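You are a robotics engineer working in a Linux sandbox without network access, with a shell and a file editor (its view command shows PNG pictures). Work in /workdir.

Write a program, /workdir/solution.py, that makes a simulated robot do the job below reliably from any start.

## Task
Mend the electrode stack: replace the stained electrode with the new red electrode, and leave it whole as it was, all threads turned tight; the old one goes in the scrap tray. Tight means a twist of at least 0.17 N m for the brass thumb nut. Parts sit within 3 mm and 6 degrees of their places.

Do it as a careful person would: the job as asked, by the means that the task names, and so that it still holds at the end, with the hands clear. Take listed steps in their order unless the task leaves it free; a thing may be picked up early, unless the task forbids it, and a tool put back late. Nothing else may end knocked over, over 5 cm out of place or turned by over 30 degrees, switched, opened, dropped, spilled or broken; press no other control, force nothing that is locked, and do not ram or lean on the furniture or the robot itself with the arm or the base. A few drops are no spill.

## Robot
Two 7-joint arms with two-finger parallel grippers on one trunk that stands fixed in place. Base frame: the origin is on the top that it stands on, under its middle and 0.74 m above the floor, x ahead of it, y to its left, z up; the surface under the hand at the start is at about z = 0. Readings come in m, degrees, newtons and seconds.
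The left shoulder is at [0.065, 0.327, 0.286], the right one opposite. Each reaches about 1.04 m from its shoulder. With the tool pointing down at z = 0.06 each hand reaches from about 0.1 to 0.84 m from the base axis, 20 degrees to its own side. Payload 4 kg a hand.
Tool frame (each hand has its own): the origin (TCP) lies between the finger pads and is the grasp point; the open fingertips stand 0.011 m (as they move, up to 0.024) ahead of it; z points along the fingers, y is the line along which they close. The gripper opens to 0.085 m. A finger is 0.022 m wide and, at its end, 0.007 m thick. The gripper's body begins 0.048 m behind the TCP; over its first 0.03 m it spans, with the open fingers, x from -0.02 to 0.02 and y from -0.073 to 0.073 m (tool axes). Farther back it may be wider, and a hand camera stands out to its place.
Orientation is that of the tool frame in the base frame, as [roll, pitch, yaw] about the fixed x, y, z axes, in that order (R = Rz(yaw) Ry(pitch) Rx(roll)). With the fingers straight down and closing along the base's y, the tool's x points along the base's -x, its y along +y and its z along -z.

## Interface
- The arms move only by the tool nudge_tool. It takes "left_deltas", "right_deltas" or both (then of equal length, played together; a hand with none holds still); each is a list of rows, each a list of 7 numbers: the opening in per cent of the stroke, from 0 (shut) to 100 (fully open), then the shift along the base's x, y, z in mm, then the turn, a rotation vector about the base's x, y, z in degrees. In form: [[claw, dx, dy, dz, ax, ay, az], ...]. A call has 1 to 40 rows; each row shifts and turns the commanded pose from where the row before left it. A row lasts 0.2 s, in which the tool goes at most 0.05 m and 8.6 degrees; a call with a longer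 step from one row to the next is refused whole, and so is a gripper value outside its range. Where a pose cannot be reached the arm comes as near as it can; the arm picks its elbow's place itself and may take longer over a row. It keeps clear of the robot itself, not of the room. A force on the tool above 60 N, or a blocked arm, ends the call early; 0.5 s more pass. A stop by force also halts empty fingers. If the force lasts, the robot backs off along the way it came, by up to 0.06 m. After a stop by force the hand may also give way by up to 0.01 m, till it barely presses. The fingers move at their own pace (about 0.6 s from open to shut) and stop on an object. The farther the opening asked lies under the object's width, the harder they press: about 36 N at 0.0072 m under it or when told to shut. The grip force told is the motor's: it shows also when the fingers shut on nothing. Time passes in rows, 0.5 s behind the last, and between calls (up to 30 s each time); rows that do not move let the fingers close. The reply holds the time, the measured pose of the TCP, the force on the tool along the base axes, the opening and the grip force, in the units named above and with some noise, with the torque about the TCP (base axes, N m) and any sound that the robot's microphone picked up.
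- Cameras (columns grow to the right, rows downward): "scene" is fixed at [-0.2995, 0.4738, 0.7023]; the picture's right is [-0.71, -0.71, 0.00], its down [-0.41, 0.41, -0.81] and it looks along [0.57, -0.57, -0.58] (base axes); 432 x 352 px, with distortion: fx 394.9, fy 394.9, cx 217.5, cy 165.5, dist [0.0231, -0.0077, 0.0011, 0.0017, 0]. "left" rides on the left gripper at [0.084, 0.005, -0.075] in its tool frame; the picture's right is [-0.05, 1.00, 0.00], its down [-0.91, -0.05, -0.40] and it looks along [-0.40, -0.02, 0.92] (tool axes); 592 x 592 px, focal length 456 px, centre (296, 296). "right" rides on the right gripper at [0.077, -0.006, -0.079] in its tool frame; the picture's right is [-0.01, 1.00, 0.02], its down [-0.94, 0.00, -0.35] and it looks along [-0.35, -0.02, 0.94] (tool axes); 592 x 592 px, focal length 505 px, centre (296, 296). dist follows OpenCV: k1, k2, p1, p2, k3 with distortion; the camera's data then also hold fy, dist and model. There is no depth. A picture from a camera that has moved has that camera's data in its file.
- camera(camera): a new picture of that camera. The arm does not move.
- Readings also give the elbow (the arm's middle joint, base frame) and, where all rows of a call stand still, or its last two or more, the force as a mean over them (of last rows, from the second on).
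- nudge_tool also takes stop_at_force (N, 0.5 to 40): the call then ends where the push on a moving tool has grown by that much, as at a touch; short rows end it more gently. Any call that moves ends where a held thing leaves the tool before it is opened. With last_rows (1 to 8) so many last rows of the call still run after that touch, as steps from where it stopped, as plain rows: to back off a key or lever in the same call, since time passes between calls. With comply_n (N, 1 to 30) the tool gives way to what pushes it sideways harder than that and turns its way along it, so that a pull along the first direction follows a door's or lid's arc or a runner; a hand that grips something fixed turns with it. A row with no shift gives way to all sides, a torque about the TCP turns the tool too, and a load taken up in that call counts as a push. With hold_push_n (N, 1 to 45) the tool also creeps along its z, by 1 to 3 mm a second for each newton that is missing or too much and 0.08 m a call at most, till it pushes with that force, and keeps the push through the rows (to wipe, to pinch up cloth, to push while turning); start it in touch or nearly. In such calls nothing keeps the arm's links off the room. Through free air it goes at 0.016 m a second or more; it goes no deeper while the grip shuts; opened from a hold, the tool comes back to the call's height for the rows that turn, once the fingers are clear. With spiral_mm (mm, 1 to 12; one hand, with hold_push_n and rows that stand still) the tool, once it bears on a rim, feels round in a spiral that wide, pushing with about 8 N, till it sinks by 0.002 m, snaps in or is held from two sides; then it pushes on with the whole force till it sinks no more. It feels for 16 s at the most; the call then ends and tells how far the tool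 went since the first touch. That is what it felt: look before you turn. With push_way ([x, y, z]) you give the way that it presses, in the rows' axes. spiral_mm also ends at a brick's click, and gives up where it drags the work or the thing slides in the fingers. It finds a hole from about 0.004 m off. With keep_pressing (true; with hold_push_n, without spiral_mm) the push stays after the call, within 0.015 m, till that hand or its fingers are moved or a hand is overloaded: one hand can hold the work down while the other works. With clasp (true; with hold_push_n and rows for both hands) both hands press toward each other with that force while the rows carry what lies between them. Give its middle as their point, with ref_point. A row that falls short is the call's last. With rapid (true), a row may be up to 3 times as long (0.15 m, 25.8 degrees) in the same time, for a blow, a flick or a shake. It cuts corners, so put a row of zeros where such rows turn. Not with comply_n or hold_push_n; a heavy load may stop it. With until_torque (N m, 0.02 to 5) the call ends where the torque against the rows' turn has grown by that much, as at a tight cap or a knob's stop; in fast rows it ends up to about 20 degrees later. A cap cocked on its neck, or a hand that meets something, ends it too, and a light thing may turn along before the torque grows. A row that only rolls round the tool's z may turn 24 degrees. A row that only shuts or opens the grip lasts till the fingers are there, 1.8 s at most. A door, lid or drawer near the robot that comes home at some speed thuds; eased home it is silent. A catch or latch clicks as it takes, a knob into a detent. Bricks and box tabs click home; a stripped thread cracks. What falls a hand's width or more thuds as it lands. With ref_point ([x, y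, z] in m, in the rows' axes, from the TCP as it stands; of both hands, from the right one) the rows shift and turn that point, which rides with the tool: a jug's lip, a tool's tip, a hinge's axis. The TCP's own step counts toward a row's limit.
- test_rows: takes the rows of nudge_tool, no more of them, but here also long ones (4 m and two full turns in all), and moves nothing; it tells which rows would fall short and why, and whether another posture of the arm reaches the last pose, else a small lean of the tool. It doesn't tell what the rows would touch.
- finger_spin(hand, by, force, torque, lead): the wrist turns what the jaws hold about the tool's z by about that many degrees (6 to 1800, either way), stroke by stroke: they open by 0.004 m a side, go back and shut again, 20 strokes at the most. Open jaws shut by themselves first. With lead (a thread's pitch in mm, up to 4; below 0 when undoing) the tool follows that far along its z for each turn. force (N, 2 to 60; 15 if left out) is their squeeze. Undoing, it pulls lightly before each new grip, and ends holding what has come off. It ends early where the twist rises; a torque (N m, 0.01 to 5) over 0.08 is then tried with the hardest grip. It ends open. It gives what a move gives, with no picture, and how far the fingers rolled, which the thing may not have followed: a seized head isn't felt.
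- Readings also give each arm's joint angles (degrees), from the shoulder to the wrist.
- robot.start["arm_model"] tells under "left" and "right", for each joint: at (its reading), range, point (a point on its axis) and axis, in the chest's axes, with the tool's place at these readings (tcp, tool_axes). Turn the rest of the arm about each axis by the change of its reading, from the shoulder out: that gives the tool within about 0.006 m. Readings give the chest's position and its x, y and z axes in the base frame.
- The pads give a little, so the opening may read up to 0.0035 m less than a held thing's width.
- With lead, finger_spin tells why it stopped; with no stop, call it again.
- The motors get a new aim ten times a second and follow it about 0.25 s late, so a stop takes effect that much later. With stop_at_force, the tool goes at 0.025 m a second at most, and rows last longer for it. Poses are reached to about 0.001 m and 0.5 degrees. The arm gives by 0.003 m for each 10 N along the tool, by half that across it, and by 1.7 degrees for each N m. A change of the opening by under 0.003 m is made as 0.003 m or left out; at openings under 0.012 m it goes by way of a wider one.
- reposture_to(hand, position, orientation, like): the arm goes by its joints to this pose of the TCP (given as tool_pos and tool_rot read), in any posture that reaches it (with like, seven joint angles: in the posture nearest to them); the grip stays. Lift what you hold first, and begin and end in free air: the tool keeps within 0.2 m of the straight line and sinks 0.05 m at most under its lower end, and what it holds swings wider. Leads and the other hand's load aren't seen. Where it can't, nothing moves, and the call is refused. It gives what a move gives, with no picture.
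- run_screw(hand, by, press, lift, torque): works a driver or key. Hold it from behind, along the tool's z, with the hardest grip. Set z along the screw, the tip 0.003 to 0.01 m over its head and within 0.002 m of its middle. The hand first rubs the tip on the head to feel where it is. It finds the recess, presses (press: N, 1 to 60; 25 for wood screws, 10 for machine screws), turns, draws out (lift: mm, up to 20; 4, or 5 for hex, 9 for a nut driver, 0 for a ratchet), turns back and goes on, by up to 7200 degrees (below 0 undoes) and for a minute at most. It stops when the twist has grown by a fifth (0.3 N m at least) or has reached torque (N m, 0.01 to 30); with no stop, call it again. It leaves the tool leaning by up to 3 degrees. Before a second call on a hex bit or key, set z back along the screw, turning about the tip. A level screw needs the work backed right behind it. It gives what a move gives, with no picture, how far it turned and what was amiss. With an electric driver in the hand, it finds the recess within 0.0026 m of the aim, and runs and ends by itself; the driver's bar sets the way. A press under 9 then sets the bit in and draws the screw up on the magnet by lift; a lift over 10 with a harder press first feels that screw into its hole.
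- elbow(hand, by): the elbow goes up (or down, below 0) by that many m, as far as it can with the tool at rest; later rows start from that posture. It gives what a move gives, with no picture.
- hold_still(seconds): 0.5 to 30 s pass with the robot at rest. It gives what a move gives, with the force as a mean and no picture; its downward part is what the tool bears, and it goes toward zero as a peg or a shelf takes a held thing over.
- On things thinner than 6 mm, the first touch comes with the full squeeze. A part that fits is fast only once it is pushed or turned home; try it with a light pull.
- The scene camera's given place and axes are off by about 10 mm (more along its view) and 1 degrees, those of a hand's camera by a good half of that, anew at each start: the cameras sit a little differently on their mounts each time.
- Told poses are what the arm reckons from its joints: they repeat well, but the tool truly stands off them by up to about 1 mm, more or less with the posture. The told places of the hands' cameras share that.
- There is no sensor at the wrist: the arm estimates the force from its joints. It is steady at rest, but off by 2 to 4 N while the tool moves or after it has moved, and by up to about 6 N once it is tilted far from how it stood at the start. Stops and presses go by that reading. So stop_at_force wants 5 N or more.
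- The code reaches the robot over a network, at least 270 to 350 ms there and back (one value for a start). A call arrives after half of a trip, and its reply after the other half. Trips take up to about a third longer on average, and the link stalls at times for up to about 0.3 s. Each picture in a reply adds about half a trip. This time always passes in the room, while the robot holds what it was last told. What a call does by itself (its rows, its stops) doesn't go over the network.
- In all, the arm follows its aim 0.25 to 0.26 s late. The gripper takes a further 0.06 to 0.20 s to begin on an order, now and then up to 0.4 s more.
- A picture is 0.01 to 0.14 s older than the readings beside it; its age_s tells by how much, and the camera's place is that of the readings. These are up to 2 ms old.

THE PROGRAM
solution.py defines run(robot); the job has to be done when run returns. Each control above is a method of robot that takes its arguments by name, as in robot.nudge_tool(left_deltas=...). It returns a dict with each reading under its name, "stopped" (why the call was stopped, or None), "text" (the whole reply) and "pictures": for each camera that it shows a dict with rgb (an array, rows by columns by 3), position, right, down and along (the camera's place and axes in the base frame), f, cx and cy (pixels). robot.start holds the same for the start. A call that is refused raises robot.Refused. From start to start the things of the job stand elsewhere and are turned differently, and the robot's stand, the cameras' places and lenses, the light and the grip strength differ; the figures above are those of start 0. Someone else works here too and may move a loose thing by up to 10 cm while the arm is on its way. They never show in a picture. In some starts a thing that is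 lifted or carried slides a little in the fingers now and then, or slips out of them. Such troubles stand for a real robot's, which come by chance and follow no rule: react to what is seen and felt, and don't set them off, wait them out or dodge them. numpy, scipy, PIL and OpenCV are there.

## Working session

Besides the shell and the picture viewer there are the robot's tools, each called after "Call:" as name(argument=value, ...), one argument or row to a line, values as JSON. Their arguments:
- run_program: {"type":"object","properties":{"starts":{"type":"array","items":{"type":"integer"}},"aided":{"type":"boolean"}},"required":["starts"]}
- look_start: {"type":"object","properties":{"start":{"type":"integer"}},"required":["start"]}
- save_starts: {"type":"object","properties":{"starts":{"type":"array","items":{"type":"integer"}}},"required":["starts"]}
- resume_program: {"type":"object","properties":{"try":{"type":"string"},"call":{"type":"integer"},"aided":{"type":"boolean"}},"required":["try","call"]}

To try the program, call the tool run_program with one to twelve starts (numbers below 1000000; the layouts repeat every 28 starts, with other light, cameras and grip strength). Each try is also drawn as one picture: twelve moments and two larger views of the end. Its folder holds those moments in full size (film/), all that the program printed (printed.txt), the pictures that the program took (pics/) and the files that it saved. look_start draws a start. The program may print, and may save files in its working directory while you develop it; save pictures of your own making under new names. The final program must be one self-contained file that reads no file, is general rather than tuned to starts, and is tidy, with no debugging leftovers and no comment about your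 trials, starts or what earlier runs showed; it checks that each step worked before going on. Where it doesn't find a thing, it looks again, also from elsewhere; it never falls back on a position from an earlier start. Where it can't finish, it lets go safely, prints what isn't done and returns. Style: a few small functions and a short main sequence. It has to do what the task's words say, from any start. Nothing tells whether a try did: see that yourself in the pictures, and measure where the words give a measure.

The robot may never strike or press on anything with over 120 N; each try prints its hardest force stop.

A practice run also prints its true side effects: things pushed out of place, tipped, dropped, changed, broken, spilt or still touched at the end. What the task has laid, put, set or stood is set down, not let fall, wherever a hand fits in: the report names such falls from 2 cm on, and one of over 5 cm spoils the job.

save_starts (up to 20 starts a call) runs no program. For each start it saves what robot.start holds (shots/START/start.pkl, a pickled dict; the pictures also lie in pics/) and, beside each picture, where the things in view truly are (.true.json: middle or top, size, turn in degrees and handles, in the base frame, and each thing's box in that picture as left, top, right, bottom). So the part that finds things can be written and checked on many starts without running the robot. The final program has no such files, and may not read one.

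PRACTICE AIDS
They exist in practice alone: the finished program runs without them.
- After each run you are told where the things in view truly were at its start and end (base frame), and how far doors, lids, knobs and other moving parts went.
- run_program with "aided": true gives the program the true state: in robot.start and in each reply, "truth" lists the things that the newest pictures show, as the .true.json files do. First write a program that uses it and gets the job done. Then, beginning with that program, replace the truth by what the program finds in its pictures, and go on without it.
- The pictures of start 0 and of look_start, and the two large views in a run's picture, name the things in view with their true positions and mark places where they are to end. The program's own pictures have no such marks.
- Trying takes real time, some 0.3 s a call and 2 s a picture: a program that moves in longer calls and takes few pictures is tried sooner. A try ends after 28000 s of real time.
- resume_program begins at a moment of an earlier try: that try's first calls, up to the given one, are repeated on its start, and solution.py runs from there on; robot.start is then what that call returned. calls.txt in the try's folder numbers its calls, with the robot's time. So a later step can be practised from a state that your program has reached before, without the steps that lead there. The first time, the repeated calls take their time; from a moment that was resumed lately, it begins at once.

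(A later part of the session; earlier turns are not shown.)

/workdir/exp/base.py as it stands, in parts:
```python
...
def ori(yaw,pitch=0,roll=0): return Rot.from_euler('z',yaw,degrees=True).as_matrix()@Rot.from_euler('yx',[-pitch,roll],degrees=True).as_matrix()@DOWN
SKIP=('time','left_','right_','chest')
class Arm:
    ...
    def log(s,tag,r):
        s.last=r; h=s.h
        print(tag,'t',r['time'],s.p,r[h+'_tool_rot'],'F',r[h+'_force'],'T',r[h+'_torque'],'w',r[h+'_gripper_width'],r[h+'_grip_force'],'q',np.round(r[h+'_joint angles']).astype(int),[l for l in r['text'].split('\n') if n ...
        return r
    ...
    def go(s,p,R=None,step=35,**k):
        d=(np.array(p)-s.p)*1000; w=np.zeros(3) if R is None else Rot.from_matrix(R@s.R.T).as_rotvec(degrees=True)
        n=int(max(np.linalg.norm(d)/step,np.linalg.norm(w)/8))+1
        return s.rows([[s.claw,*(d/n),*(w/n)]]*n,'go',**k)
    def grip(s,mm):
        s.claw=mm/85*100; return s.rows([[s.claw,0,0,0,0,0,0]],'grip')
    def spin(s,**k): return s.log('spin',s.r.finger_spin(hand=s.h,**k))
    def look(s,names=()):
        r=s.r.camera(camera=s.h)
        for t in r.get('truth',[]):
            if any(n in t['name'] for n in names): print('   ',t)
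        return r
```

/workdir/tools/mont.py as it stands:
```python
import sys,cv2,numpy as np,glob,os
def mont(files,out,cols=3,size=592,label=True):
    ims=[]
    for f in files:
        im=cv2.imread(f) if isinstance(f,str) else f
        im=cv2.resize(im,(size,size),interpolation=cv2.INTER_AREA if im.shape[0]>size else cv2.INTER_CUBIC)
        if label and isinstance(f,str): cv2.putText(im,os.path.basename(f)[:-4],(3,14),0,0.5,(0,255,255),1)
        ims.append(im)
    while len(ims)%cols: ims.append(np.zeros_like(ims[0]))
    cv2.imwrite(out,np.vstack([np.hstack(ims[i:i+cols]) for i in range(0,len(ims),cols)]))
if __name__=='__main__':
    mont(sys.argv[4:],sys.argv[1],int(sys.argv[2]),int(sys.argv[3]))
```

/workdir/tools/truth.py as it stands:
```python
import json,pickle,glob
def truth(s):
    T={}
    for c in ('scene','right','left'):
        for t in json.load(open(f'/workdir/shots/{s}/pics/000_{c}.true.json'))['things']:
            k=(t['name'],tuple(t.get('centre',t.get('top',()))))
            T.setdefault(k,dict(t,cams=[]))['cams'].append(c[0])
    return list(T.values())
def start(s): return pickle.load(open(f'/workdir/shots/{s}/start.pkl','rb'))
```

```bash
cd /workdir; cat runs/004_start0/printed.txt | sed -e "s/\"left joints allow a turn about the tool's z of: [^\"]*\"//" -e "s/'name': 'brass thumb nut', //" -e "s/'size': \[[^]]*\], //" | grep -v '0.316, 0.021' | cut -c1-420 | head -36;  python3 tools/mont.py out/m.png 4 400 $(ls runs/004_start0/pics/*.png | grep -v 000_ | head -16)
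```

```text
go t 2.9 [ 0.3503 -0.2997  0.33  ] [179.9, 0.0, 150.2] F [-1.3, -0.6, 1.0] T [0.17, -0.08, 0.03] w 0.0851 0.0 q [ -5  -2 -10 104   0  78 145] ["right joints allow a turn about the tool's z of: [320.0, -30.0]"]
go t 6.1 [0.3209 0.0578 0.3296] [-179.9, 0.2, -98.0] F [-0.3, 0.0, 0.8] T [0.06, -0.21, -0.03] w 0.0851 0.1 q [174 -15 117  94  14  80  39] []
go t 8.6 [0.3221 0.0333 0.2172] [-179.9, -0.4, -97.7] F [-0.6, 0.5, 1.2] T [-0.2, -0.21, 0.14] w 0.0851 0.1 q [175 -43  94 105  45  76   5] ['left hand out of reach, approached as far as the arm can: row 5 (row 5: joint 1 at its end (1 is at the shoulder); short by 0.028 m and 0.0 degrees)', ]
go t 10.9 [0.3256 0.0949 0.1892] [179.8, 0.1, -97.8] F [-0.4, -1.7, 1.6] T [0.18, -0.43, 0.0] w 0.0432 0.1 q [165 -44  92 115  47  72   6] []
go t 13.1 [0.3266 0.0949 0.1497] [179.8, 0.1, -97.8] F [-1.3, 0.6, 1.9] T [0.04, -0.44, 0.04] w 0.0432 0.1 q [168 -46  97 118  52  66   3] []
spin t 40.7 [0.3257 0.0951 0.1505] [-179.8, -0.1, 82.1] F [-0.1, -0.6, 1.2] T [0.14, -0.06, -0.01] w 0.0346 0.1 q [ 175  -29  121  118   33   51 -155] ['fingers rolled: -360.0', 'strokes: 3']
    {'centre': [0.326, 0.095, 0.13], 'yaw': -98.0, 'tilt': 0, 'foot_top_z': [0.122, 0.137]}
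spin t 107.6 [0.3257 0.096  0.1528] [179.9, 0.2, 82.2] F [0.6, 0.6, 1.0] T [-0.03, -0.13, 0.09] w 0.0346 0.1 q [ 176  -28  122  118   31   50 -153] ['fingers rolled: -720.0', 'strokes: 5']
    {'centre': [0.326, 0.095, 0.131], 'yaw': -99.0, 'tilt': 0, 'foot_top_z': [0.124, 0.139]}
spin t 175.1 [0.326  0.0955 0.1552] [-179.8, -0.6, 81.6] F [-0.2, 0.3, 0.6] T [-0.1, -0.12, 0.0] w 0.0346 0.0 q [ 175  -29  120  118   32   52 -154] ['fingers rolled: -720.0', 'strokes: 5']
    {'centre': [0.326, 0.095, 0.133], 'yaw': -100.0, 'tilt': 0, 'foot_top_z': [0.126, 0.141]}
spin t 242.3 [0.3264 0.0954 0.1581] [-179.3, -0.5, 81.2] F [-0.6, -0.4, -0.4] T [0.1, -0.27, 0.13] w 0.0346 0.0 q [ 176  -28  121  117   30   53 -152] ['fingers rolled: -720.0', 'strokes: 5']
    {'centre': [0.326, 0.095, 0.135], 'yaw': -102.0, 'tilt': 0, 'foot_top_z': [0.128, 0.143]}
spin t 276.6 [0.3262 0.0949 0.1636] [-179.1, -0.5, 81.5] F [-1.9, 1.2, 0.5] T [-0.19, -0.57, -0.09] w 0.0224 35.7 q [ 175  -28  121  116   30   54 -152] ['fingers rolled: -360.0', 'strokes: 3', 'stopped: it has come off its thread and is still held']
    {'centre': [0.326, 0.095, 0.14], 'yaw': -102.0, 'tilt': 1, 'foot_top_z': [0.132, 0.148]}
go t 279.4 [0.3262 0.0944 0.1947] [-179.1, -0.5, 81.5] F [0.9, 0.4, -1.2] T [-0.07, -0.02, 0.04] w 0.0224 21.5 q [ 172  -25  117  113   26   59 -148] []
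    {'centre': [0.326, 0.095, 0.171], 'yaw': -102.0, 'tilt': 1, 'foot_top_z': [0.163, 0.179]}
go t 281.6 [0.3301 0.2201 0.1941] [-179.1, -0.4, 81.5] F [-0.7, -1.9, 0.9] T [0.17, -0.43, 0.02] w 0.0224 22.2 q [ 138  -18  105  124   21   54 -126] []
go t 283.4 [0.3303 0.2194 0.0306] [-179.2, -0.4, 81.5] F [0.4, -1.6, 3.2] T [0.08, -0.25, 0.05] w 0.0224 22.1 q [ 171  -37  144  135   58   25 -159] []
go t 284.9 [0.3302 0.2197 0.0306] [-179.1, -0.5, 81.5] F [-0.5, -1.0, 2.1] T [0.05, -0.29, 0.11] w 0.0224 21.9 q [ 172  -37  144  135   57   25 -158] [, "stopped in row 3 (left hand): the force on the tool changed by as much as was asked; the commanded pose now lies on the row's line, as far along as the tool got"]
    {'centre': [0.33, 0.22, 0.007], 'yaw': -102.0, 'tilt': 0, 'foot_top_z': [0.0, 0.015]}
grip t 286.8 [0.3302 0.2197 0.0305] [-179.1, -0.5, 81.5] F [-0.3, -1.1, 1.7] T [0.05, -0.29, 0.1] w 0.0403 0.1 q [ 172  -37  144  135   57   25 -158] []
    {'centre': [0.33, 0.22, 0.007], 'yaw': -102.0, 'tilt': 0, 'foot_top_z': [0.0, 0.015]}
go t 288.4 [0.3296 0.2197 0.06  ] [-179.2, -0.5, 81.5] F [-0.1, -0.3, -0.5] T [0.2, -0.32, -0.04] w 0.0403 0.1 q [ 166  -33  136  134   49   31 -151] []
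    {'centre': [0.33, 0.22, 0.007], 'yaw': -102.0, 'tilt': 0, 'foot_top_z': [0.0, 0.015]}
go t 290.8 [0.3301 0.2202 0.2098] [-179.3, -0.4, 81.5] F [-0.1, 0.4, -0.9] T [0.0, -0.12, 0.04] w 0.0403 0.2 q [ 134  -15  102  122   18   57 -123] []
go t 296.1 [0.3177 0.0392 0.1921] [-179.7, -0.5, -82.4] F [-0.6, 0.2, 1.0] T [0.09, -0.35, 0.11] w 0.0435 0.1 q [175 -47  93 109  49  74 -15] ['left hand out of reach, approached as far as the arm can: row 22 (row 22: joint 1 at its end (1 is at the shoulder); short by 0.011 m and 8.0 degrees)', ]
go t 297.6 [0.318  0.0391 0.1908] [-179.9, -0.5, -82.3] F [0.5, 1.8, 2.7] T [-0.12, -0.01, 0.1] w 0.0435 0.0 q [175 -48  92 109  50  76 -17] ['left hand out of reach, approached as far as the arm can: row 1 (row 1: joint 1 at its end (1 is at the shoulder); short by 0.008 m and 0.0 degrees)', ]
spin t 300.8 [0.318  0.0392 0.1909] [-179.8, -0.5, -82.3] F [0.5, 1.7, 2.6] T [-0.1, -0.02, 0.1] w 0.0 28.6 q [175 -48  92 109  50  76 -17] ['fingers rolled: 0.0', 'strokes: 0', 'stopped: the jaws are shut, and hold nothing']
    {'centre': [0.33, 0.22, 0.007], 'yaw': -102.0, 'tilt': 0, 'foot_top_z': [0.0, 0.015]}
spin t 303.7 [0.318  0.0392 0.1909] [-179.8, -0.5, -82.3] F [0.5, 1.7, 2.6] T [-0.11, -0.01, 0.1] w 0.0 29.0 q [175 -48  92 109  50  76 -17] ['fingers rolled: 0.0', 'strokes: 0', 'stopped: the jaws are shut, and hold nothing']
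    {'centre': [0.33, 0.22, 0.007], 'yaw': -102.0, 'tilt': 0, 'foot_top_z': [0.0, 0.015]}
Traceback (most recent call last):
```

View /workdir/out/m.png

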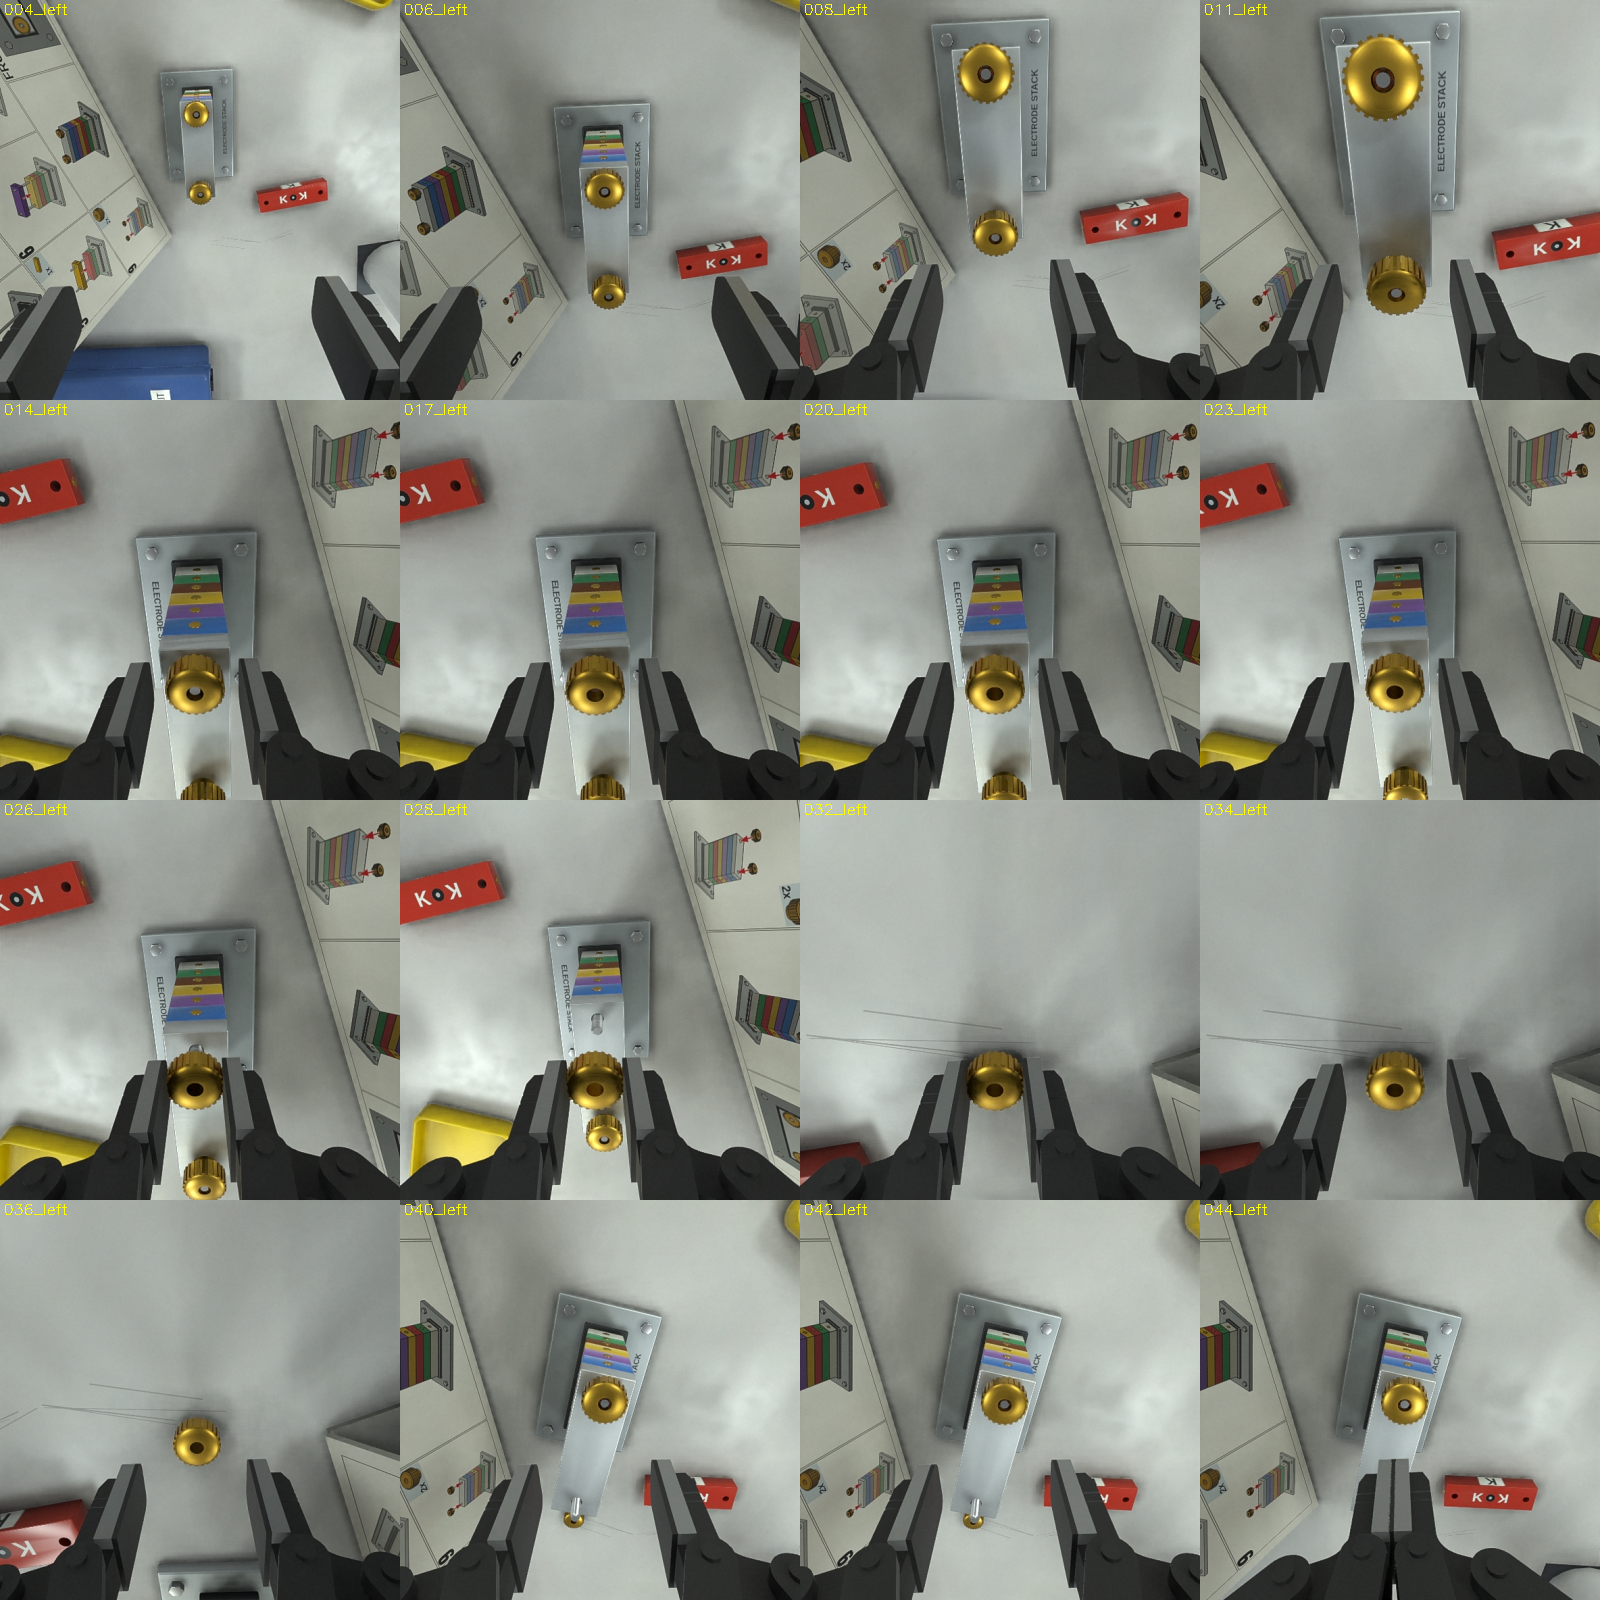

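```bash
cd /workdir; python3 - <<'E'
s=open('exp/base.py').read()
s=s.replace("SKIP=('time','left_','right_','chest')","SKIP=('time','left_','right_','chest','left joints allow','right joints allow')")
s+='''    def tidy(s,p=None,yaw=None):
        p=s.p if p is None else np.array(p)
        R=s.R if yaw is None else ori(yaw)
        yaw=np.degrees(np.arctan2(-R[1,0],-R[0,0]))
        sg=1 if s.h=='right' else -1
        d=np.degrees(np.arctan2(p[1]+sg*0.33,p[0]-0.06))
        like=[sg*d,20,0,90,0,70,(180+sg*(yaw-d)+180)%360-180]
        return s.log('tidy',s.r.reposture_to(hand=s.h,position=[float(x) for x in p],orientation=[float(x) for x in Rot.from_matrix(R).as_euler('xyz',degrees=True)],like=[float(x) for x in like]))
'''
open('exp/base.py','w').write(s)
E
cat exp/base.py - > solution.py <<'E'
def run(robot):
    T={t['name']:t for t in robot.start['truth']}
    nuts=[np.array(t['centre']) for t in robot.start['truth'] if 'nut' in t['name']]
    c=np.array(T['clamp bar']['centre']); yaw=-97.7
    L=Arm(robot,'left'); A=Arm(robot,'right')
    L.go([L.p[0],L.p[1],0.48]); A.go([A.p[0],A.p[1],0.45])
    L.tidy([0.12,0.62,0.5],180)
    A.tidy([0.28,-0.05,0.38],-90); A.look()
    A.go([c[0],c[1],0.19],ori(yaw)); A.look()
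    for i,n in enumerate(nuts):
        A.claw=50
        A.go(n+[0,0,0.06],ori(yaw)); A.look()
        A.go(n+[0,0,0.021],step=10); A.look()
        for k in range(6):
            r=A.spin(by=-1800,lead=-1.0)
            if r['right_grip_force']>1: break
        A.look(['nut'])
        A.claw=0
        A.go(A.p+[0,0,0.03],step=5); A.look(['nut'])
        A.go([0.3+0.05*i,-0.1,A.p[2]],ori(yaw))
        A.go([0.3+0.05*i,-0.1,0.04])
        A.go([0.3+0.05*i,-0.1,0.02],step=1,stop_at_force=6); A.look(['nut'])
        A.grip(40)
        A.go(A.p+[0,0,0.03]); A.look(['nut'])
        A.go(A.p+[0,0,0.13])
    for i,name in enumerate(['clamp bar','blue electrode','purple electrode','yellow electrode','stained electrode']):
        A.claw=55
        A.go([c[0],c[1],0.19],ori(yaw)); A.go([c[0],c[1],0.18],ori(yaw)); A.look()
        z=T[name]['foot_top_z'][0]+0.023+0.003
        A.go([c[0],c[1],z+0.01],ori(yaw),step=15); A.go([c[0],c[1],z],ori(yaw),step=5);A.look()
        A.grip(0); A.look()
        A.go([c[0],c[1],0.18],ori(yaw),step=5,stop_at_force=15); A.look(['electrode','bar'] if i==0 else [name])
        p=[[0.36,0.19],[0.29,0.26],[0.22,0.04],[0.15,0.04],[0.23,-0.08]][i]
        A.go([*p,0.18],ori(-90))
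        A.go([*p,0.035]); A.go([*p,0.02],step=1,stop_at_force=6); A.look([name])
        A.grip(47); A.go(A.p+[0,0,0.04]); A.look([name]); A.go([*p,0.19]); A.look()
    A.go([c[0],c[1],0.19],ori(yaw)); A.look()
    A.go([c[0],c[1],0.17],ori(yaw+90)); A.look()
    A.go([0.28,0.05,0.38],ori(-90)); A.look()
E
cat > tools/pr.sh <<'E'
sed -e "s/'name': //" -e "s/'size': \[[^]]*\], //" -e "s/; the commanded pose now lies on the row's line, as far along as the tool got//" -e "s/the force on the tool changed by as much as was asked/FORCE/" $1/printed.txt
E
```

```text
(no output)
```

Call:
run_program(
  starts=[0],
  aided=true,
)

```text
start 0: the program crashed; ended at 546 s after 40 calls; force stops 0; side effects: ion nut1 is still touched; picture: runs/005_start0/film.png
truly, at the start (base frame, m): white electrode middle [0.321, 0.058, 0.022], turned -98.0 degrees; green electrode middle [0.321, 0.058, 0.039], turned -98.0 degrees; red electrode middle [0.211, 0.174, 0.008], turned -178.0 degrees; yellow electrode middle [0.321, 0.058, 0.07], turned -98.0 degrees; purple electrode middle [0.321, 0.058, 0.086], turned -98.0 degrees; blue electrode middle [0.321, 0.058, 0.102], turned -98.0 degrees; clamp bar middle [0.321, 0.058, 0.115], turned -98.0 degrees; brass thumb nut middle [0.326, 0.095, 0.129], turned -98.0 degrees; brass thumb nut middle [0.316, 0.021, 0.129], turned -98.0 degrees; stained electrode middle [0.321, 0.058, 0.055], turned -98.0 degrees; leaflet middle [0.53, 0.024, 0.132], turned -78.0 degrees; spares case middle [0.432, -0.417, 0.026], turned 85.0 degrees
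truly, at the end (base frame, m): white electrode middle [0.321, 0.058, 0.022], turned -98.0 degrees; green electrode middle [0.321, 0.058, 0.039], turned -98.0 degrees; red electrode middle [0.211, 0.174, 0.008], turned -178.0 degrees; yellow electrode middle [0.321, 0.058, 0.07], turned -98.0 degrees; purple electrode middle [0.321, 0.058, 0.086], turned -98.0 degrees; blue electrode middle [0.321, 0.058, 0.102], turned -98.0 degrees; clamp bar middle [0.321, 0.058, 0.115], turned -98.0 degrees; brass thumb nut middle [0.3, -0.1, 0.007], turned -101.0 degrees; brass thumb nut middle [0.337, -0.06, 0.077], turned 109.0 degrees; stained electrode middle [0.321, 0.058, 0.055], turned -98.0 degrees; leaflet middle [0.53, 0.024, 0.132], turned -78.0 degrees; scrap tray middle [0.117, -0.111, 0.012], turned -118.0 degrees; spares case middle [0.432, -0.417, 0.026], turned 85.0 degrees
off its thread and is still held']
    {'name': 'brass thumb nut', 'centre': [0.3, -0.1, 0.007], 'size': [0.023, 0.023, 0.015], 'yaw': -101.0, 'tilt': 0, 'foot_top_z': [0.0, 0.015]}
    {'name': 'brass thumb nut', 'centre': [0.316, 0.021, 0.14], 'size': [0.023, 0.023, 0.015], 'yaw': 85.0, 'tilt': 1, 'foot_top_z': [0.133, 0.148]}
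go t 541.7 [0.3164 0.02   0.1936] [179.7, 0.8, -88.3] F [-1.0, 0.3, -0.2] T [-0.04, -0.08, 0.01] w 0.0224 35.7 q [ 10  51 -83  98  52  79 171] []
    {'name': 'brass thumb nut', 'centre': [0.3, -0.1, 0.007], 'size': [0.023, 0.023, 0.015], 'yaw': -101.0, 'tilt': 0, 'foot_top_z': [0.0, 0.015]}
    {'name': 'brass thumb nut', 'centre': [0.316, 0.021, 0.171], 'size': [0.023, 0.023, 0.015], 'yaw': 85.0, 'tilt': 1, 'foot_top_z': [0.163, 0.179]}
go t 544.1 [0.3202 0.0021 0.1927] [179.9, 0.7, -63.8] F [-1.0, 1.8, 0.9] T [-0.25, -0.05, 0.11] w 0.0224 35.6 q [  15   82 -121  100   76  118  175] ['right hand out of reach, approached as far as the arm can: row 4 (row 4: joint 6, 7 at its end (1 is at the shoulder); short by 0.005 m and 6.0 degrees)']
go t 545.8 [ 0.3365 -0.0599  0.0998] [-179.9, 0.6, -63.9] F [-1.0, 0.8, 1.7] T [-0.1, -0.12, 0.06] w 0.0224 35.8 q [   6   95 -119  114   83  118  175] ['right hand out of reach, approached as far as the arm can: row 4 (row 4: joint 6, 7 at its end (1 is at the shoulder); short by 0.011 m and 0.0 degrees)']
Traceback (most recent call last):
  File "solution.py", line 59, in run
    A.go([0.3+0.05*i,-0.1,0.02],step=1,stop_at_force=6); A.look(['nut'])
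    ~~~~^^^^^^^^^^^^^^^^^^^^^^^^^^^^^^^^^^^^^^^^^^^^^^^
  File "solution.py", line 21, in go
    return s.rows([[s.claw,*(d/n),*(w/n)]]*n,'go',**k)
           ~~~~~~^^^^^^^^^^^^^^^^^^^^^^^^^^^^^^^^^^^^^
  File "solution.py", line 17, in rows
    def rows(s,rows,tag='rows',**k): return s.log(tag,s.r.nudge_tool(**{s.h+'_deltas':[[float(x) for x in r] for r in rows]},**k))
                                                      ~~~~~~~~~~~~~~^^^^^^^^^^^^^^^^^^^^^^^^^^^^^^^^^^^^^^^^^^^^^^^^^^^^^^^^^^^^^
Refused: the rows must be a list of 1 to 40 entries
```

Call:
save_starts(
  starts=[28,29,42,43,48,56,70,98,100014,500020],
)

```text
shots/28: start.pkl, pics/000_scene.true.json, pics/000_right.true.json, pics/000_left.true.json
shots/29: start.pkl, pics/000_scene.true.json, pics/000_right.true.json, pics/000_left.true.json
shots/42: start.pkl, pics/000_scene.true.json, pics/000_right.true.json, pics/000_left.true.json
shots/43: start.pkl, pics/000_scene.true.json, pics/000_right.true.json, pics/000_left.true.json
shots/48: start.pkl, pics/000_scene.true.json, pics/000_right.true.json, pics/000_left.true.json
shots/56: start.pkl, pics/000_scene.true.json, pics/000_right.true.json, pics/000_left.true.json
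shots/70: start.pkl, pics/000_scene.true.json, pics/000_right.true.json, pics/000_left.true.json
shots/98: start.pkl, pics/000_scene.true.json, pics/000_right.true.json, pics/000_left.true.json
shots/100014: start.pkl, pics/000_scene.true.json, pics/000_right.true.json, pics/000_left.true.json
shots/500020: start.pkl, pics/000_scene.true.json, pics/000_right.true.json, pics/000_left.true.json
```

```bash
cd /workdir; sh tools/pr.sh runs/005_start0 | grep -v '^  ' | cut -c1-260 | head -30 | sed 's/ F \[.* w / w /'; python3 -c "
import sys; sys.path.insert(0,'tools')
from truth import *
for s in [0,28,56,1,29,14,42,70,98,15,43,20,48,100014,500020]:
    T=truth(s)
    st=[t for t in T if t['name'].endswith('electrode') and not t['name'].startswith('red') or t['name']=='clamp bar']
    st.sort(key=lambda t:t['centre'][2])
    print(s,s%28,st[-1]['centre'],st[0]['size'][0],st[0]['foot_top_z'],st[-1]['yaw'],''.join([t['name'][:1] for t in st]),[(t['name'][:3],t['centre'],t['yaw'],t['tilt']) for t in T if t['name'] in('red electrode','scrap tray','leaflet')])
print({(t['name'],t.get('tilt')) for s in range(28) for t in truth(s)})
"
```

```text
go t 1.5 [0.3813 0.257  0.4803] [-179.9, 0.0, -179.9] w 0.0851 0.0 q [124 -20  82  73  21 109 144] []
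go t 3.2 [ 0.451  -0.0919  0.4506] [179.9, 0.1, 180.0] w 0.0851 0.1 q [ 19  23 -23  53   9 106 142] []
tidy t 13.1 [0.1199 0.6201 0.4997] [-179.7, 0.0, -0.2] w 0.0851 0.1 q [-50  -1  28  72   1 109  78] []
tidy t 19.4 [ 0.2808 -0.0501  0.3804] [179.9, 0.1, 89.9] w 0.0851 0.0 q [46  6 -6 87  1 87 37] []
go t 22.3 [0.3196 0.0574 0.1891] [-179.8, 0.2, 82.3] w 0.0851 0.0 q [54 28 -3 92  2 60 25] []
go t 24.6 [0.3263 0.0951 0.1892] [179.9, -0.2, 82.3] w 0.0429 0.0 q [57 32 -2 86  1 62 24] []
go t 26.7 [0.3262 0.0948 0.1504] [179.9, -0.2, 82.3] w 0.0429 0.0 q [57 34 -2 89  1 56 23] []
spin t 101.4 [0.3265 0.0947 0.1531] [179.3, 0.6, -97.7] w 0.0346 0.1 q [ 25  49 -61  87  44  69 170] ['fingers rolled: -900.0', 'strokes: 6']
spin t 169.4 [0.3267 0.0956 0.1553] [179.4, 0.0, -97.8] w 0.0346 0.0 q [ 25  50 -62  86  45  71 169] ['fingers rolled: -720.0', 'strokes: 5']
spin t 237.8 [0.3266 0.095  0.1573] [-180.0, -0.5, -98.0] w 0.0346 0.0 q [ 25  50 -62  86  46  72 168] ['fingers rolled: -720.0', 'strokes: 5']
spin t 272.1 [0.3266 0.0942 0.1635] [-179.8, -0.2, -97.9] w 0.0224 36.2 q [ 25  49 -63  86  45  72 168] ['fingers rolled: -360.0', 'strokes: 3', 'stopped: it has come off its thread and is still held']
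go t 274.9 [0.3268 0.0948 0.194 ] [-179.8, -0.2, -97.9] w 0.0224 35.6 q [ 25  47 -64  84  43  76 170] []
go t 280.9 [ 0.2993 -0.1004  0.194 ] [179.7, 0.1, 82.4] w 0.0224 35.9 q [ 22  14 -27 116   8  52  30] []
go t 283.5 [ 0.3003 -0.0999  0.0398] [-180.0, 0.2, 82.4] w 0.0224 36.5 q [ 32  33 -16 127  23  23  16] []
go t 287.0 [ 0.3001 -0.1004  0.0299] [-180.0, 0.3, 82.5] w 0.0224 35.9 q [ 33  35 -14 127  24  21  15] ["stopped in row 13 (right hand): FORCE"]
grip t 288.8 [ 0.3002 -0.1003  0.0299] [-180.0, 0.3, 82.5] w 0.0403 0.0 q [ 33  35 -14 127  24  21  15] []
go t 290.6 [ 0.3    -0.0998  0.0593] [-180.0, 0.3, 82.4] w 0.0403 0.0 q [ 30  30 -18 126  21  26  17] []
go t 292.9 [ 0.2987 -0.1002  0.1895] [179.9, 0.2, 82.5] w 0.0403 0.1 q [ 21  14 -28 116   9  52  29] []
go t 294.5 [0.3163 0.0214 0.1884] [-179.8, -0.1, 82.4] w 0.0432 0.1 q [ 35  27 -27  98  14  58  16] []
go t 296.8 [0.3157 0.0203 0.15  ] [-179.8, -0.2, 82.4] w 0.0432 0.1 q [ 36  30 -26 102  16  52  14] []
spin t 371.6 [0.3155 0.0213 0.1528] [-179.5, -0.3, -87.9] w 0.0346 0.0 q [ 13  49 -73 101  51  70 172] ['fingers rolled: -910.0', 'strokes: 6']
spin t 438.0 [0.3155 0.0217 0.155 ] [-179.6, 0.0, -87.8] w 0.0346 0.0 q [ 12  50 -74 101  51  71 172] ['fingers rolled: -720.0', 'strokes: 5']
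spin t 505.1 [0.3157 0.0211 0.1569] [179.9, 0.6, -88.1] w 0.0346 0.0 q [ 11  50 -76 101  52  72 171] ['fingers rolled: -720.0', 'strokes: 5']
spin t 539.0 [0.3165 0.0198 0.1628] [179.7, 0.7, -88.3] w 0.0224 35.8 q [ 11  51 -77 100  52  73 171] ['fingers rolled: -360.0', 'strokes: 3', 'stopped: it has come off its thread and is still held']
go t 541.7 [0.3164 0.02   0.1936] [179.7, 0.8, -88.3] w 0.0224 35.7 q [ 10  51 -83  98  52  79 171] []
go t 544.1 [0.3202 0.0021 0.1927] [179.9, 0.7, -63.8] w 0.0224 35.6 q [  15   82 -121  100   76  118  175] ['right hand out of reach, approached as far as the arm can: row 4 (row 4: joint 6, 7 at its end (1 is at the s
go t 545.8 [ 0.3365 -0.0599  0.0998] [-179.9, 0.6, -63.9] w 0.0224 35.8 q [   6   95 -119  114   83  118  175] ['right hand out of reach, approached as far as the arm can: row 4 (row 4: joint 6, 7 at its end (1 is at th
Traceback (most recent call last):
Refused: the rows must be a list of 1 to 40 entries
0 0 [0.321, 0.058, 0.115] 0.094 [0.014, 0.031] -98.0 wgsypbc [('red', [0.211, 0.174, 0.008], -178.0, 0), ('lea', [0.53, 0.024, 0.132], -78.0, 0)]
28 0 [0.321, 0.058, 0.115] 0.094 [0.014, 0.031] -98.0 wgsypbc [('red', [0.211, 0.174, 0.008], -178.0, 0), ('lea', [0.53, 0.024, 0.132], -78.0, 0), ('scr', [0.117, -0.111, 0.012], -118.0, 0)]
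56 0 [0.321, 0.058, 0.115] 0.094 [0.014, 0.031] -98.0 wgsypbc [('red', [0.211, 0.174, 0.008], -178.0, 0), ('lea', [0.53, 0.024, 0.132], -78.0, 0)]
1 1 [0.265, -0.195, 0.104] 0.09 [0.007, 0.024] -92.0 wgsypbc [('red', [0.248, 0.021, 0.002], 15.0, 0), ('lea', [0.507, -0.223, 0.127], -102.0, 0), ('scr', [0.255, -0.401, 0.006], -120.0, 0)]
29 1 [0.266, -0.195, 0.104] 0.09 [0.007, 0.024] -92.0 wgsypbc [('red', [0.248, 0.021, 0.002], 15.0, 0), ('lea', [0.507, -0.223, 0.127], -102.0, 0), ('scr', [0.255, -0.401, 0.006], -120.0, 0)]
14 14 [0.171, 0.033, 0.111] 0.093 [0.01, 0.028] -56.0 wgsypbc [('red', [0.108, -0.012, 0.004], 123.0, 0), ('lea', [0.353, 0.148, 0.129], -43.0, 0), ('scr', [0.181, -0.157, 0.009], -60.0, 0)]
42 14 [0.171, 0.033, 0.111] 0.093 [0.01, 0.028] -56.0 wgsypbc [('red', [0.108, -0.012, 0.004], 123.0, 0), ('lea', [0.353, 0.148, 0.129], -43.0, 0), ('scr', [0.181, -0.157, 0.009], -60.0, 0)]
70 14 [0.171, 0.033, 0.111] 0.093 [0.01, 0.028] -56.0 wgsypbc [('red', [0.108, -0.012, 0.004], 123.0, 0), ('lea', [0.353, 0.148, 0.129], -43.0, 0)]
98 14 [0.171, 0.033, 0.111] 0.093 [0.01, 0.028] -56.0 wgsypbc [('red', [0.108, -0.012, 0.004], 123.0, 0), ('lea', [0.353, 0.148, 0.129], -43.0, 0), ('scr', [0.181, -0.157, 0.009], -60.0, 0)]
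15 15 [0.234, -0.054, 0.118] 0.101 [0.009, 0.028] -95.0 wgsypbc [('red', [0.053, 0.123, 0.002], 136.0, 0), ('lea', [0.439, -0.094, 0.127], -81.0, 0)]
43 15 [0.234, -0.054, 0.118] 0.101 [0.009, 0.028] -95.0 wgsypbc [('red', [0.053, 0.123, 0.002], 136.0, 0), ('lea', [0.439, -0.094, 0.127], -81.0, 0)]
20 20 [0.322, 0.066, 0.116] 0.101 [0.007, 0.026] -85.0 wgsypbc [('red', [0.434, 0.068, 0.001], -93.0, 0), ('lea', [0.594, 0.025, 0.125], -80.0, 0), ('scr', [0.171, -0.115, 0.005], -50.0, 0)]
48 20 [0.322, 0.066, 0.116] 0.101 [0.007, 0.026] -85.0 wgsypbc [('red', [0.434, 0.068, 0.001], -93.0, 0), ('lea', [0.594, 0.025, 0.125], -80.0, 0), ('scr', [0.171, -0.115, 0.005], -50.0, 0)]
100014 26 [0.279, -0.089, 0.122] 0.101 [0.013, 0.032] -92.0 wgsypbc [('red', [0.267, 0.123, 0.007], -83.0, 0), ('lea', [0.55, -0.165, 0.131], -97.0, 0), ('scr', [0.238, -0.287, 0.011], -106.0, 0)]
500020 24 [0.275, 0.021, 0.108] 0.09 [0.011, 0.028] -78.0 wgsypbc [('red', [0.228, 0.117, 0.005], -165.0, 0), ('lea', [0.503, -0.038, 0.131], -89.0, 0), ('scr', [0.195, -0.141, 0.01], -104.0, 0)]
{('yellow electrode', 0), ('green electrode', 0), ('brass thumb nut', 0), ('scrap tray inside', None), ('spares case', 180), ('spares case', 0), ('scrap tray', 0), ('spares case', 90), ('leaflet', 0), ('purple electrode', 0), ('stained electrode', 0), ('service case', 0), ('white electrode', 0), ('blue electrode', 0), ('clamp bar', 0), ('red electrode', 0)}
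```

```bash
cd /workdir; tail -8 runs/005_start0/calls.txt; python3 - <<'E'
s=open('exp/base.py').read()
s+='''    def unwrap(s,p,yaw):
        sg=1 if s.h=='right' else -1
        d=np.degrees(np.arctan2(p[1]+sg*0.33,p[0]-0.06))
        return d-360+(yaw-d)%360
    def to(s,p,yaw,step=35,**k):
        p=np.array(p,float); R0=s.R
        y0=s.unwrap(s.p,np.degrees(np.arctan2(-R0[1,0],-R0[0,0]))); y1=s.unwrap(p,yaw)
        d=(p-s.p)*1000
        n=int(max(np.linalg.norm(d)/step,abs(y1-y0)/8))+1
        Rs=[R0]+[ori(y0+(y1-y0)*(i+1)/n) for i in range(n)]
        rows=[[s.claw,*(d/n),*Rot.from_matrix(Rs[i+1]@Rs[i].T).as_rotvec(degrees=True)] for i in range(n)]
        for i in range(0,n,40):
            r=s.rows(rows[i:i+40],'to',**k)
            if r['stopped']: break
        return r
'''
open('exp/base.py','w').write(s)
E
cat exp/base.py - > solution.py <<'E'
def run(robot):
    A=Arm(robot,'right'); A.claw=0; yaw=-97.9
    c=np.array([0.3212,0.0579,0.115])
    A.to([0.35,-0.1,A.p[2]],-90)
    A.to([0.35,-0.1,0.04],-90)
    A.to([0.35,-0.1,0.02],-90,step=1,stop_at_force=6); A.look(['nut'])
    A.grip(40)
    A.go(A.p+[0,0,0.03]); A.look(['nut'])
    A.go(A.p+[0,0,0.13])
    A.to([c[0],c[1],0.19],yaw); A.tidy()
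    print('repeat test')
    for d in ([0,0,0],[0,0,0],[.3,0,0],[.3,0,0],[.3,0,0],[-.3,0,0],[-.3,0,0],[-.3,0,0],[0,20,0],[0,0,0],[0,-20,0],[0,0,0]):
        A.rows([[A.claw,*d,0,0,0]],str(d))
    A.rows([[A.claw,0,0,0,*(A.R[:,2]*23.5)]]*6,'roll')
    A.rows([[A.claw,0,0,0,*(-A.R[:,2]*23.5)]]*12,'roll')
    A.rows([[A.claw,0,0,0,*(A.R[:,2]*23.5)]]*6,'roll')
    foot=[0.109,0.094,0.078,0.062,0.047]
    for i,name in enumerate(['clamp bar','blue electrode','purple electrode','yellow electrode','stained electrode']):
        A.claw=55
        A.to([c[0],c[1],0.19],yaw); A.to([c[0],c[1],0.18],yaw); A.look()
        z=foot[i]+0.023+0.003
        A.to([c[0],c[1],z+0.01],yaw,step=15); A.to([c[0],c[1],z],yaw,step=5);A.look()
        A.grip(0); A.look()
        A.to([c[0],c[1],0.18],yaw,step=5,stop_at_force=15); A.look([name])
        p=[[0.36,0.19],[0.29,0.26],[0.22,0.04],[0.15,0.04],[0.23,-0.08]][i]
        A.to([*p,0.18],-90)
        A.to([*p,0.035],-90); A.to([*p,0.02],-90,step=1,stop_at_force=6); A.look([name])
        A.grip(47); A.go(A.p+[0,0,0.04]); A.look([name]); A.to([*p,0.19],-90); A.look()
    A.to([c[0],c[1],0.19],yaw); A.look()
    A.to([c[0],c[1],0.17],yaw+90); A.look()
    A.to([0.28,0.05,0.38],-90); A.look()
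E
```

```text
32 438.0 s finger_spin
33 505.1 s finger_spin
34 539.0 s finger_spin
35 539.3 s camera
36 541.7 s nudge_tool
37 542.1 s camera
38 544.1 s nudge_tool
39 545.8 s nudge_tool
```

Call:
resume_program(
  try="runs/005_start0",
  call=37,
  aided=true,
)

```text
start 0: the program crashed; ended at 596 s after 14 calls; force stops 0; side effects: none; picture: runs/007_start0/film.png
truly, at the start (base frame, m): white electrode middle [0.321, 0.058, 0.022], turned -98.0 degrees; green electrode middle [0.321, 0.058, 0.039], turned -98.0 degrees; red electrode middle [0.211, 0.174, 0.008], turned -178.0 degrees; yellow electrode middle [0.321, 0.058, 0.07], turned -98.0 degrees; purple electrode middle [0.321, 0.058, 0.086], turned -98.0 degrees; blue electrode middle [0.321, 0.058, 0.102], turned -98.0 degrees; clamp bar middle [0.321, 0.058, 0.115], turned -98.0 degrees; brass thumb nut middle [0.326, 0.095, 0.129], turned -98.0 degrees; brass thumb nut middle [0.316, 0.021, 0.129], turned -98.0 degrees; stained electrode middle [0.321, 0.058, 0.055], turned -98.0 degrees; leaflet middle [0.53, 0.024, 0.132], turned -78.0 degrees; spares case middle [0.432, -0.417, 0.026], turned 85.0 degrees
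truly, at the end (base frame, m): white electrode middle [0.321, 0.058, 0.022], turned -98.0 degrees; green electrode middle [0.321, 0.058, 0.039], turned -98.0 degrees; red electrode middle [0.211, 0.174, 0.008], turned -178.0 degrees; yellow electrode middle [0.321, 0.058, 0.07], turned -98.0 degrees; purple electrode middle [0.321, 0.058, 0.086], turned -98.0 degrees; blue electrode middle [0.321, 0.058, 0.102], turned -98.0 degrees; clamp bar middle [0.321, 0.058, 0.115], turned -98.0 degrees; brass thumb nut middle [0.3, -0.1, 0.007], turned -101.0 degrees; stained electrode middle [0.321, 0.058, 0.055], turned -98.0 degrees; scrap tray inside top [0.086, -0.096, 0.004], turned -107.0 degrees; scrap tray middle [0.086, -0.096, 0.012], turned -107.0 degrees; leaflet middle [0.53, 0.024, 0.132], turned -78.0 degrees; spares case middle [0.432, -0.417, 0.026], turned 85.0 degrees
0.0854  0.1042] [-168.9, -7.3, -7.8] F [-0.2, -0.1, 0.7] T [-0.05, -0.03, 0.12] w 0.0224 36.3 q [  31   89 -126  145   70  117  176] []
    {'name': 'brass thumb nut', 'centre': [0.3, -0.1, 0.007], 'size': [0.023, 0.023, 0.015], 'yaw': -101.0, 'tilt': 0, 'foot_top_z': [0.0, 0.015]}
    {'name': 'brass thumb nut', 'centre': [0.183, -0.081, 0.083], 'size': [0.023, 0.023, 0.015], 'yaw': 165.0, 'tilt': 13, 'foot_top_z': [0.073, 0.094]}
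grip t 593.1 [ 0.1795 -0.0853  0.1049] [-168.8, -7.4, -7.8] F [-0.2, -0.3, 1.1] T [0.0, -0.1, 0.2] w 0.0403 0.1 q [  31   88 -126  145   70  117  176] []
go t 594.1 [ 0.1794 -0.0868  0.1237] [-168.6, -7.5, -7.9] F [-1.3, 0.3, 0.3] T [-0.06, -0.23, -0.05] w 0.0403 0.0 q [  31   86 -129  144   66  117  175] ['right hand out of reach, approached as far as the arm can: row 1 (row 1: joint 4, 6, 7 at its end (1 is at the shoulder); short by 0.01 m and 0.0 degrees)']
    {'name': 'brass thumb nut', 'centre': [0.3, -0.1, 0.007], 'size': [0.023, 0.023, 0.015], 'yaw': -101.0, 'tilt': 0, 'foot_top_z': [0.0, 0.015]}
    {'name': 'brass thumb nut', 'centre': [0.366, -0.255, 0.011], 'size': [0.023, 0.023, 0.015], 'yaw': -90.0, 'tilt': 90, 'foot_top_z': [-0.004, 0.027]}
go t 595.7 [ 0.1779 -0.0873  0.1456] [-168.5, -7.6, -7.9] F [-1.4, -0.6, -0.9] T [0.18, -0.34, 0.01] w 0.0403 0.0 q [  31   83 -132  142   62  118  176] ['right hand out of reach, approached as far as the arm can: row 1 (row 1: joint 6, 7 at its end (1 is at the shoulder); short by 0.011 m and 0.0 degrees)']
Traceback (most recent call last):
  File "solution.py", line 62, in run
    A.to([c[0],c[1],0.19],yaw); A.tidy()
    ~~~~^^^^^^^^^^^^^^^^^^^^^^
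  File "solution.py", line 50, in to
    r=s.rows(rows[i:i+40],'to',**k)
  File "solution.py", line 17, in rows
    def rows(s,rows,tag='rows',**k): return s.log(tag,s.r.nudge_tool(**{s.h+'_deltas':[[float(x) for x in r] for r in rows]},**k))
                                                      ~~~~~~~~~~~~~~^^^^^^^^^^^^^^^^^^^^^^^^^^^^^^^^^^^^^^^^^^^^^^^^^^^^^^^^^^^^^
Refused: row 1 steps farther than a row can; nothing moved
```

```bash
cd /workdir; python3 - <<'E'
for f in ('exp/base.py','solution.py'):
    s=open(f).read()
    s=s.replace("""    def unwrap(s,p,yaw):""","""    def unwrap(s,p,yaw,q7=0):""")
    s=s.replace("return d-360+(yaw-d)%360","m=d-180+sg*q7; return m+(yaw-m+180)%360-180")
    s=s.replace("y0=s.unwrap(s.p,np.degrees(np.arctan2(-R0[1,0],-R0[0,0])))","y0=s.unwrap(s.p,np.degrees(np.arctan2(-R0[1,0],-R0[0,0])),s.last[s.h+'_joint angles'][6])")
    s=s.replace("            if r['stopped']: break\n","            assert 'out of reach' not in r['text']\n            if r['stopped']: break\n")
    open(f,'w').write(s)
E
```

```text
(no output)
```

Call:
resume_program(
  try="runs/005_start0",
  call=37,
  aided=true,
)

```text
start 0: the program ran to its end; ended at 731 s after 126 calls; force stops 0; side effects: none; picture: runs/008_start0/film.png
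truly, at the start (base frame, m): white electrode middle [0.321, 0.058, 0.022], turned -98.0 degrees; green electrode middle [0.321, 0.058, 0.039], turned -98.0 degrees; red electrode middle [0.211, 0.174, 0.008], turned -178.0 degrees; yellow electrode middle [0.321, 0.058, 0.07], turned -98.0 degrees; purple electrode middle [0.321, 0.058, 0.086], turned -98.0 degrees; blue electrode middle [0.321, 0.058, 0.102], turned -98.0 degrees; clamp bar middle [0.321, 0.058, 0.115], turned -98.0 degrees; brass thumb nut middle [0.326, 0.095, 0.129], turned -98.0 degrees; brass thumb nut middle [0.316, 0.021, 0.129], turned -98.0 degrees; stained electrode middle [0.321, 0.058, 0.055], turned -98.0 degrees; leaflet middle [0.53, 0.024, 0.132], turned -78.0 degrees; spares case middle [0.432, -0.417, 0.026], turned 85.0 degrees
truly, at the end (base frame, m): white electrode middle [0.321, 0.058, 0.022], turned -98.0 degrees; green electrode middle [0.321, 0.058, 0.039], turned -98.0 degrees; red electrode middle [0.211, 0.174, 0.008], turned -178.0 degrees; yellow electrode middle [0.15, 0.041, 0.008], turned -90.0 degrees; purple electrode middle [0.22, 0.041, 0.008], turned -90.0 degrees; clamp bar middle [0.36, 0.19, 0.006], turned -90.0 degrees; brass thumb nut middle [0.3, -0.1, 0.007], turned -101.0 degrees; brass thumb nut middle [0.35, -0.1, 0.007], turned -97.0 degrees; stained electrode middle [0.23, -0.079, 0.008], turned -90.0 degrees; scrap tray inside top [0.113, -0.112, 0.004], turned -117.0 degrees; leaflet middle [0.53, 0.024, 0.132], turned -78.0 degrees; scrap tray middle [0.113, -0.112, 0.012], turned -117.0 degrees
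-8 59 34] []
to t 698.5 [0.3207 0.0571 0.0829] [180.0, -0.1, 81.9] F [-0.9, 0.3, 1.7] T [-0.03, -0.1, 0.12] w 0.0474 0.0 q [ 65  37  14 101 -12  44  37] []
to t 699.7 [0.3218 0.0578 0.0727] [180.0, -0.1, 81.9] F [-1.1, 1.5, 1.6] T [-0.24, -0.21, 0.2] w 0.0474 0.0 q [ 64  38  13 101 -12  42  37] []
grip t 701.7 [0.3219 0.058  0.0732] [180.0, -0.2, 81.9] F [-1.0, 1.5, 1.9] T [-0.23, -0.23, 0.2] w 0.0291 35.7 q [ 64  38  13 101 -12  42  37] []
to t 707.5 [0.3215 0.0577 0.1814] [-179.8, 0.1, 82.4] F [-0.5, 0.2, 0.3] T [0.04, -0.09, 0.02] w 0.0291 36.6 q [66 29 16 94 -9 59 35] []
    {'name': 'stained electrode', 'centre': [0.321, 0.057, 0.163], 'size': [0.094, 0.029, 0.016], 'yaw': -98.0, 'tilt': 0, 'foot_top_z': [0.154, 0.171]}
to t 710.0 [ 0.2295 -0.08    0.1792] [179.8, -0.1, 90.1] F [-0.8, 0.2, -0.1] T [-0.05, -0.01, 0.1] w 0.0291 35.9 q [ 68   9  14 123  -3  48  38] []
to t 711.9 [ 0.2301 -0.0801  0.0347] [-180.0, 0.2, 90.0] F [-0.3, 0.6, 0.8] T [-0.08, 0.01, 0.02] w 0.0291 35.9 q [ 61  31   7 133 -13  16  47] []
to t 715.2 [ 0.2299 -0.0792  0.0263] [180.0, -0.2, 90.1] F [-0.3, -0.2, 1.6] T [0.19, -0.07, 0.08] w 0.0291 35.7 q [ 60  32   6 134 -13  14  48] ["stopped in row 12 (right hand): the force on the tool changed by as much as was asked; the commanded pose now lies on the row's line, as far along as the tool got"]
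    {'name': 'stained electrode', 'centre': [0.229, -0.08, 0.008], 'size': [0.094, 0.029, 0.016], 'yaw': -90.0, 'tilt': 0, 'foot_top_z': [0.0, 0.016]}
grip t 717.2 [ 0.2299 -0.0792  0.0263] [180.0, -0.2, 90.1] F [-0.5, 0.1, 1.5] T [0.14, -0.1, 0.08] w 0.0474 0.0 q [ 60  32   6 134 -13  14  48] []
go t 718.4 [ 0.2303 -0.0791  0.0669] [179.9, -0.3, 90.1] F [-1.6, 0.4, 1.8] T [-0.07, -0.18, 0.14] w 0.0474 0.2 q [ 63  25   9 132 -10  23  45] []
    {'name': 'stained electrode', 'centre': [0.23, -0.079, 0.008], 'size': [0.094, 0.029, 0.016], 'yaw': -90.0, 'tilt': 0, 'foot_top_z': [0.0, 0.016]}
to t 720.6 [ 0.2298 -0.0806  0.1899] [179.8, 0.1, 89.9] F [-0.4, 1.4, 0.6] T [-0.06, 0.01, 0.03] w 0.0474 0.1 q [ 66   8  12 122  -2  50  37] []
to t 722.9 [0.3214 0.0582 0.1893] [-179.7, 0.5, 82.0] F [0.2, 0.6, 0.4] T [-0.07, 0.05, -0.02] w 0.0474 0.0 q [65 28 14 92 -8 61 33] []
to t 726.7 [0.3205 0.0581 0.1702] [179.8, -0.4, 172.1] F [-0.1, 0.9, 0.8] T [0.0, -0.02, 0.05] w 0.0474 0.0 q [ 51  30  -7  94   4  57 113] []
to t 730.3 [0.2803 0.0498 0.3804] [-179.7, 0.2, 89.9] F [-0.1, 0.5, 0.7] T [-0.03, -0.06, -0.01] w 0.0474 0.1 q [66 17  9 72 -3 91 33] []
```

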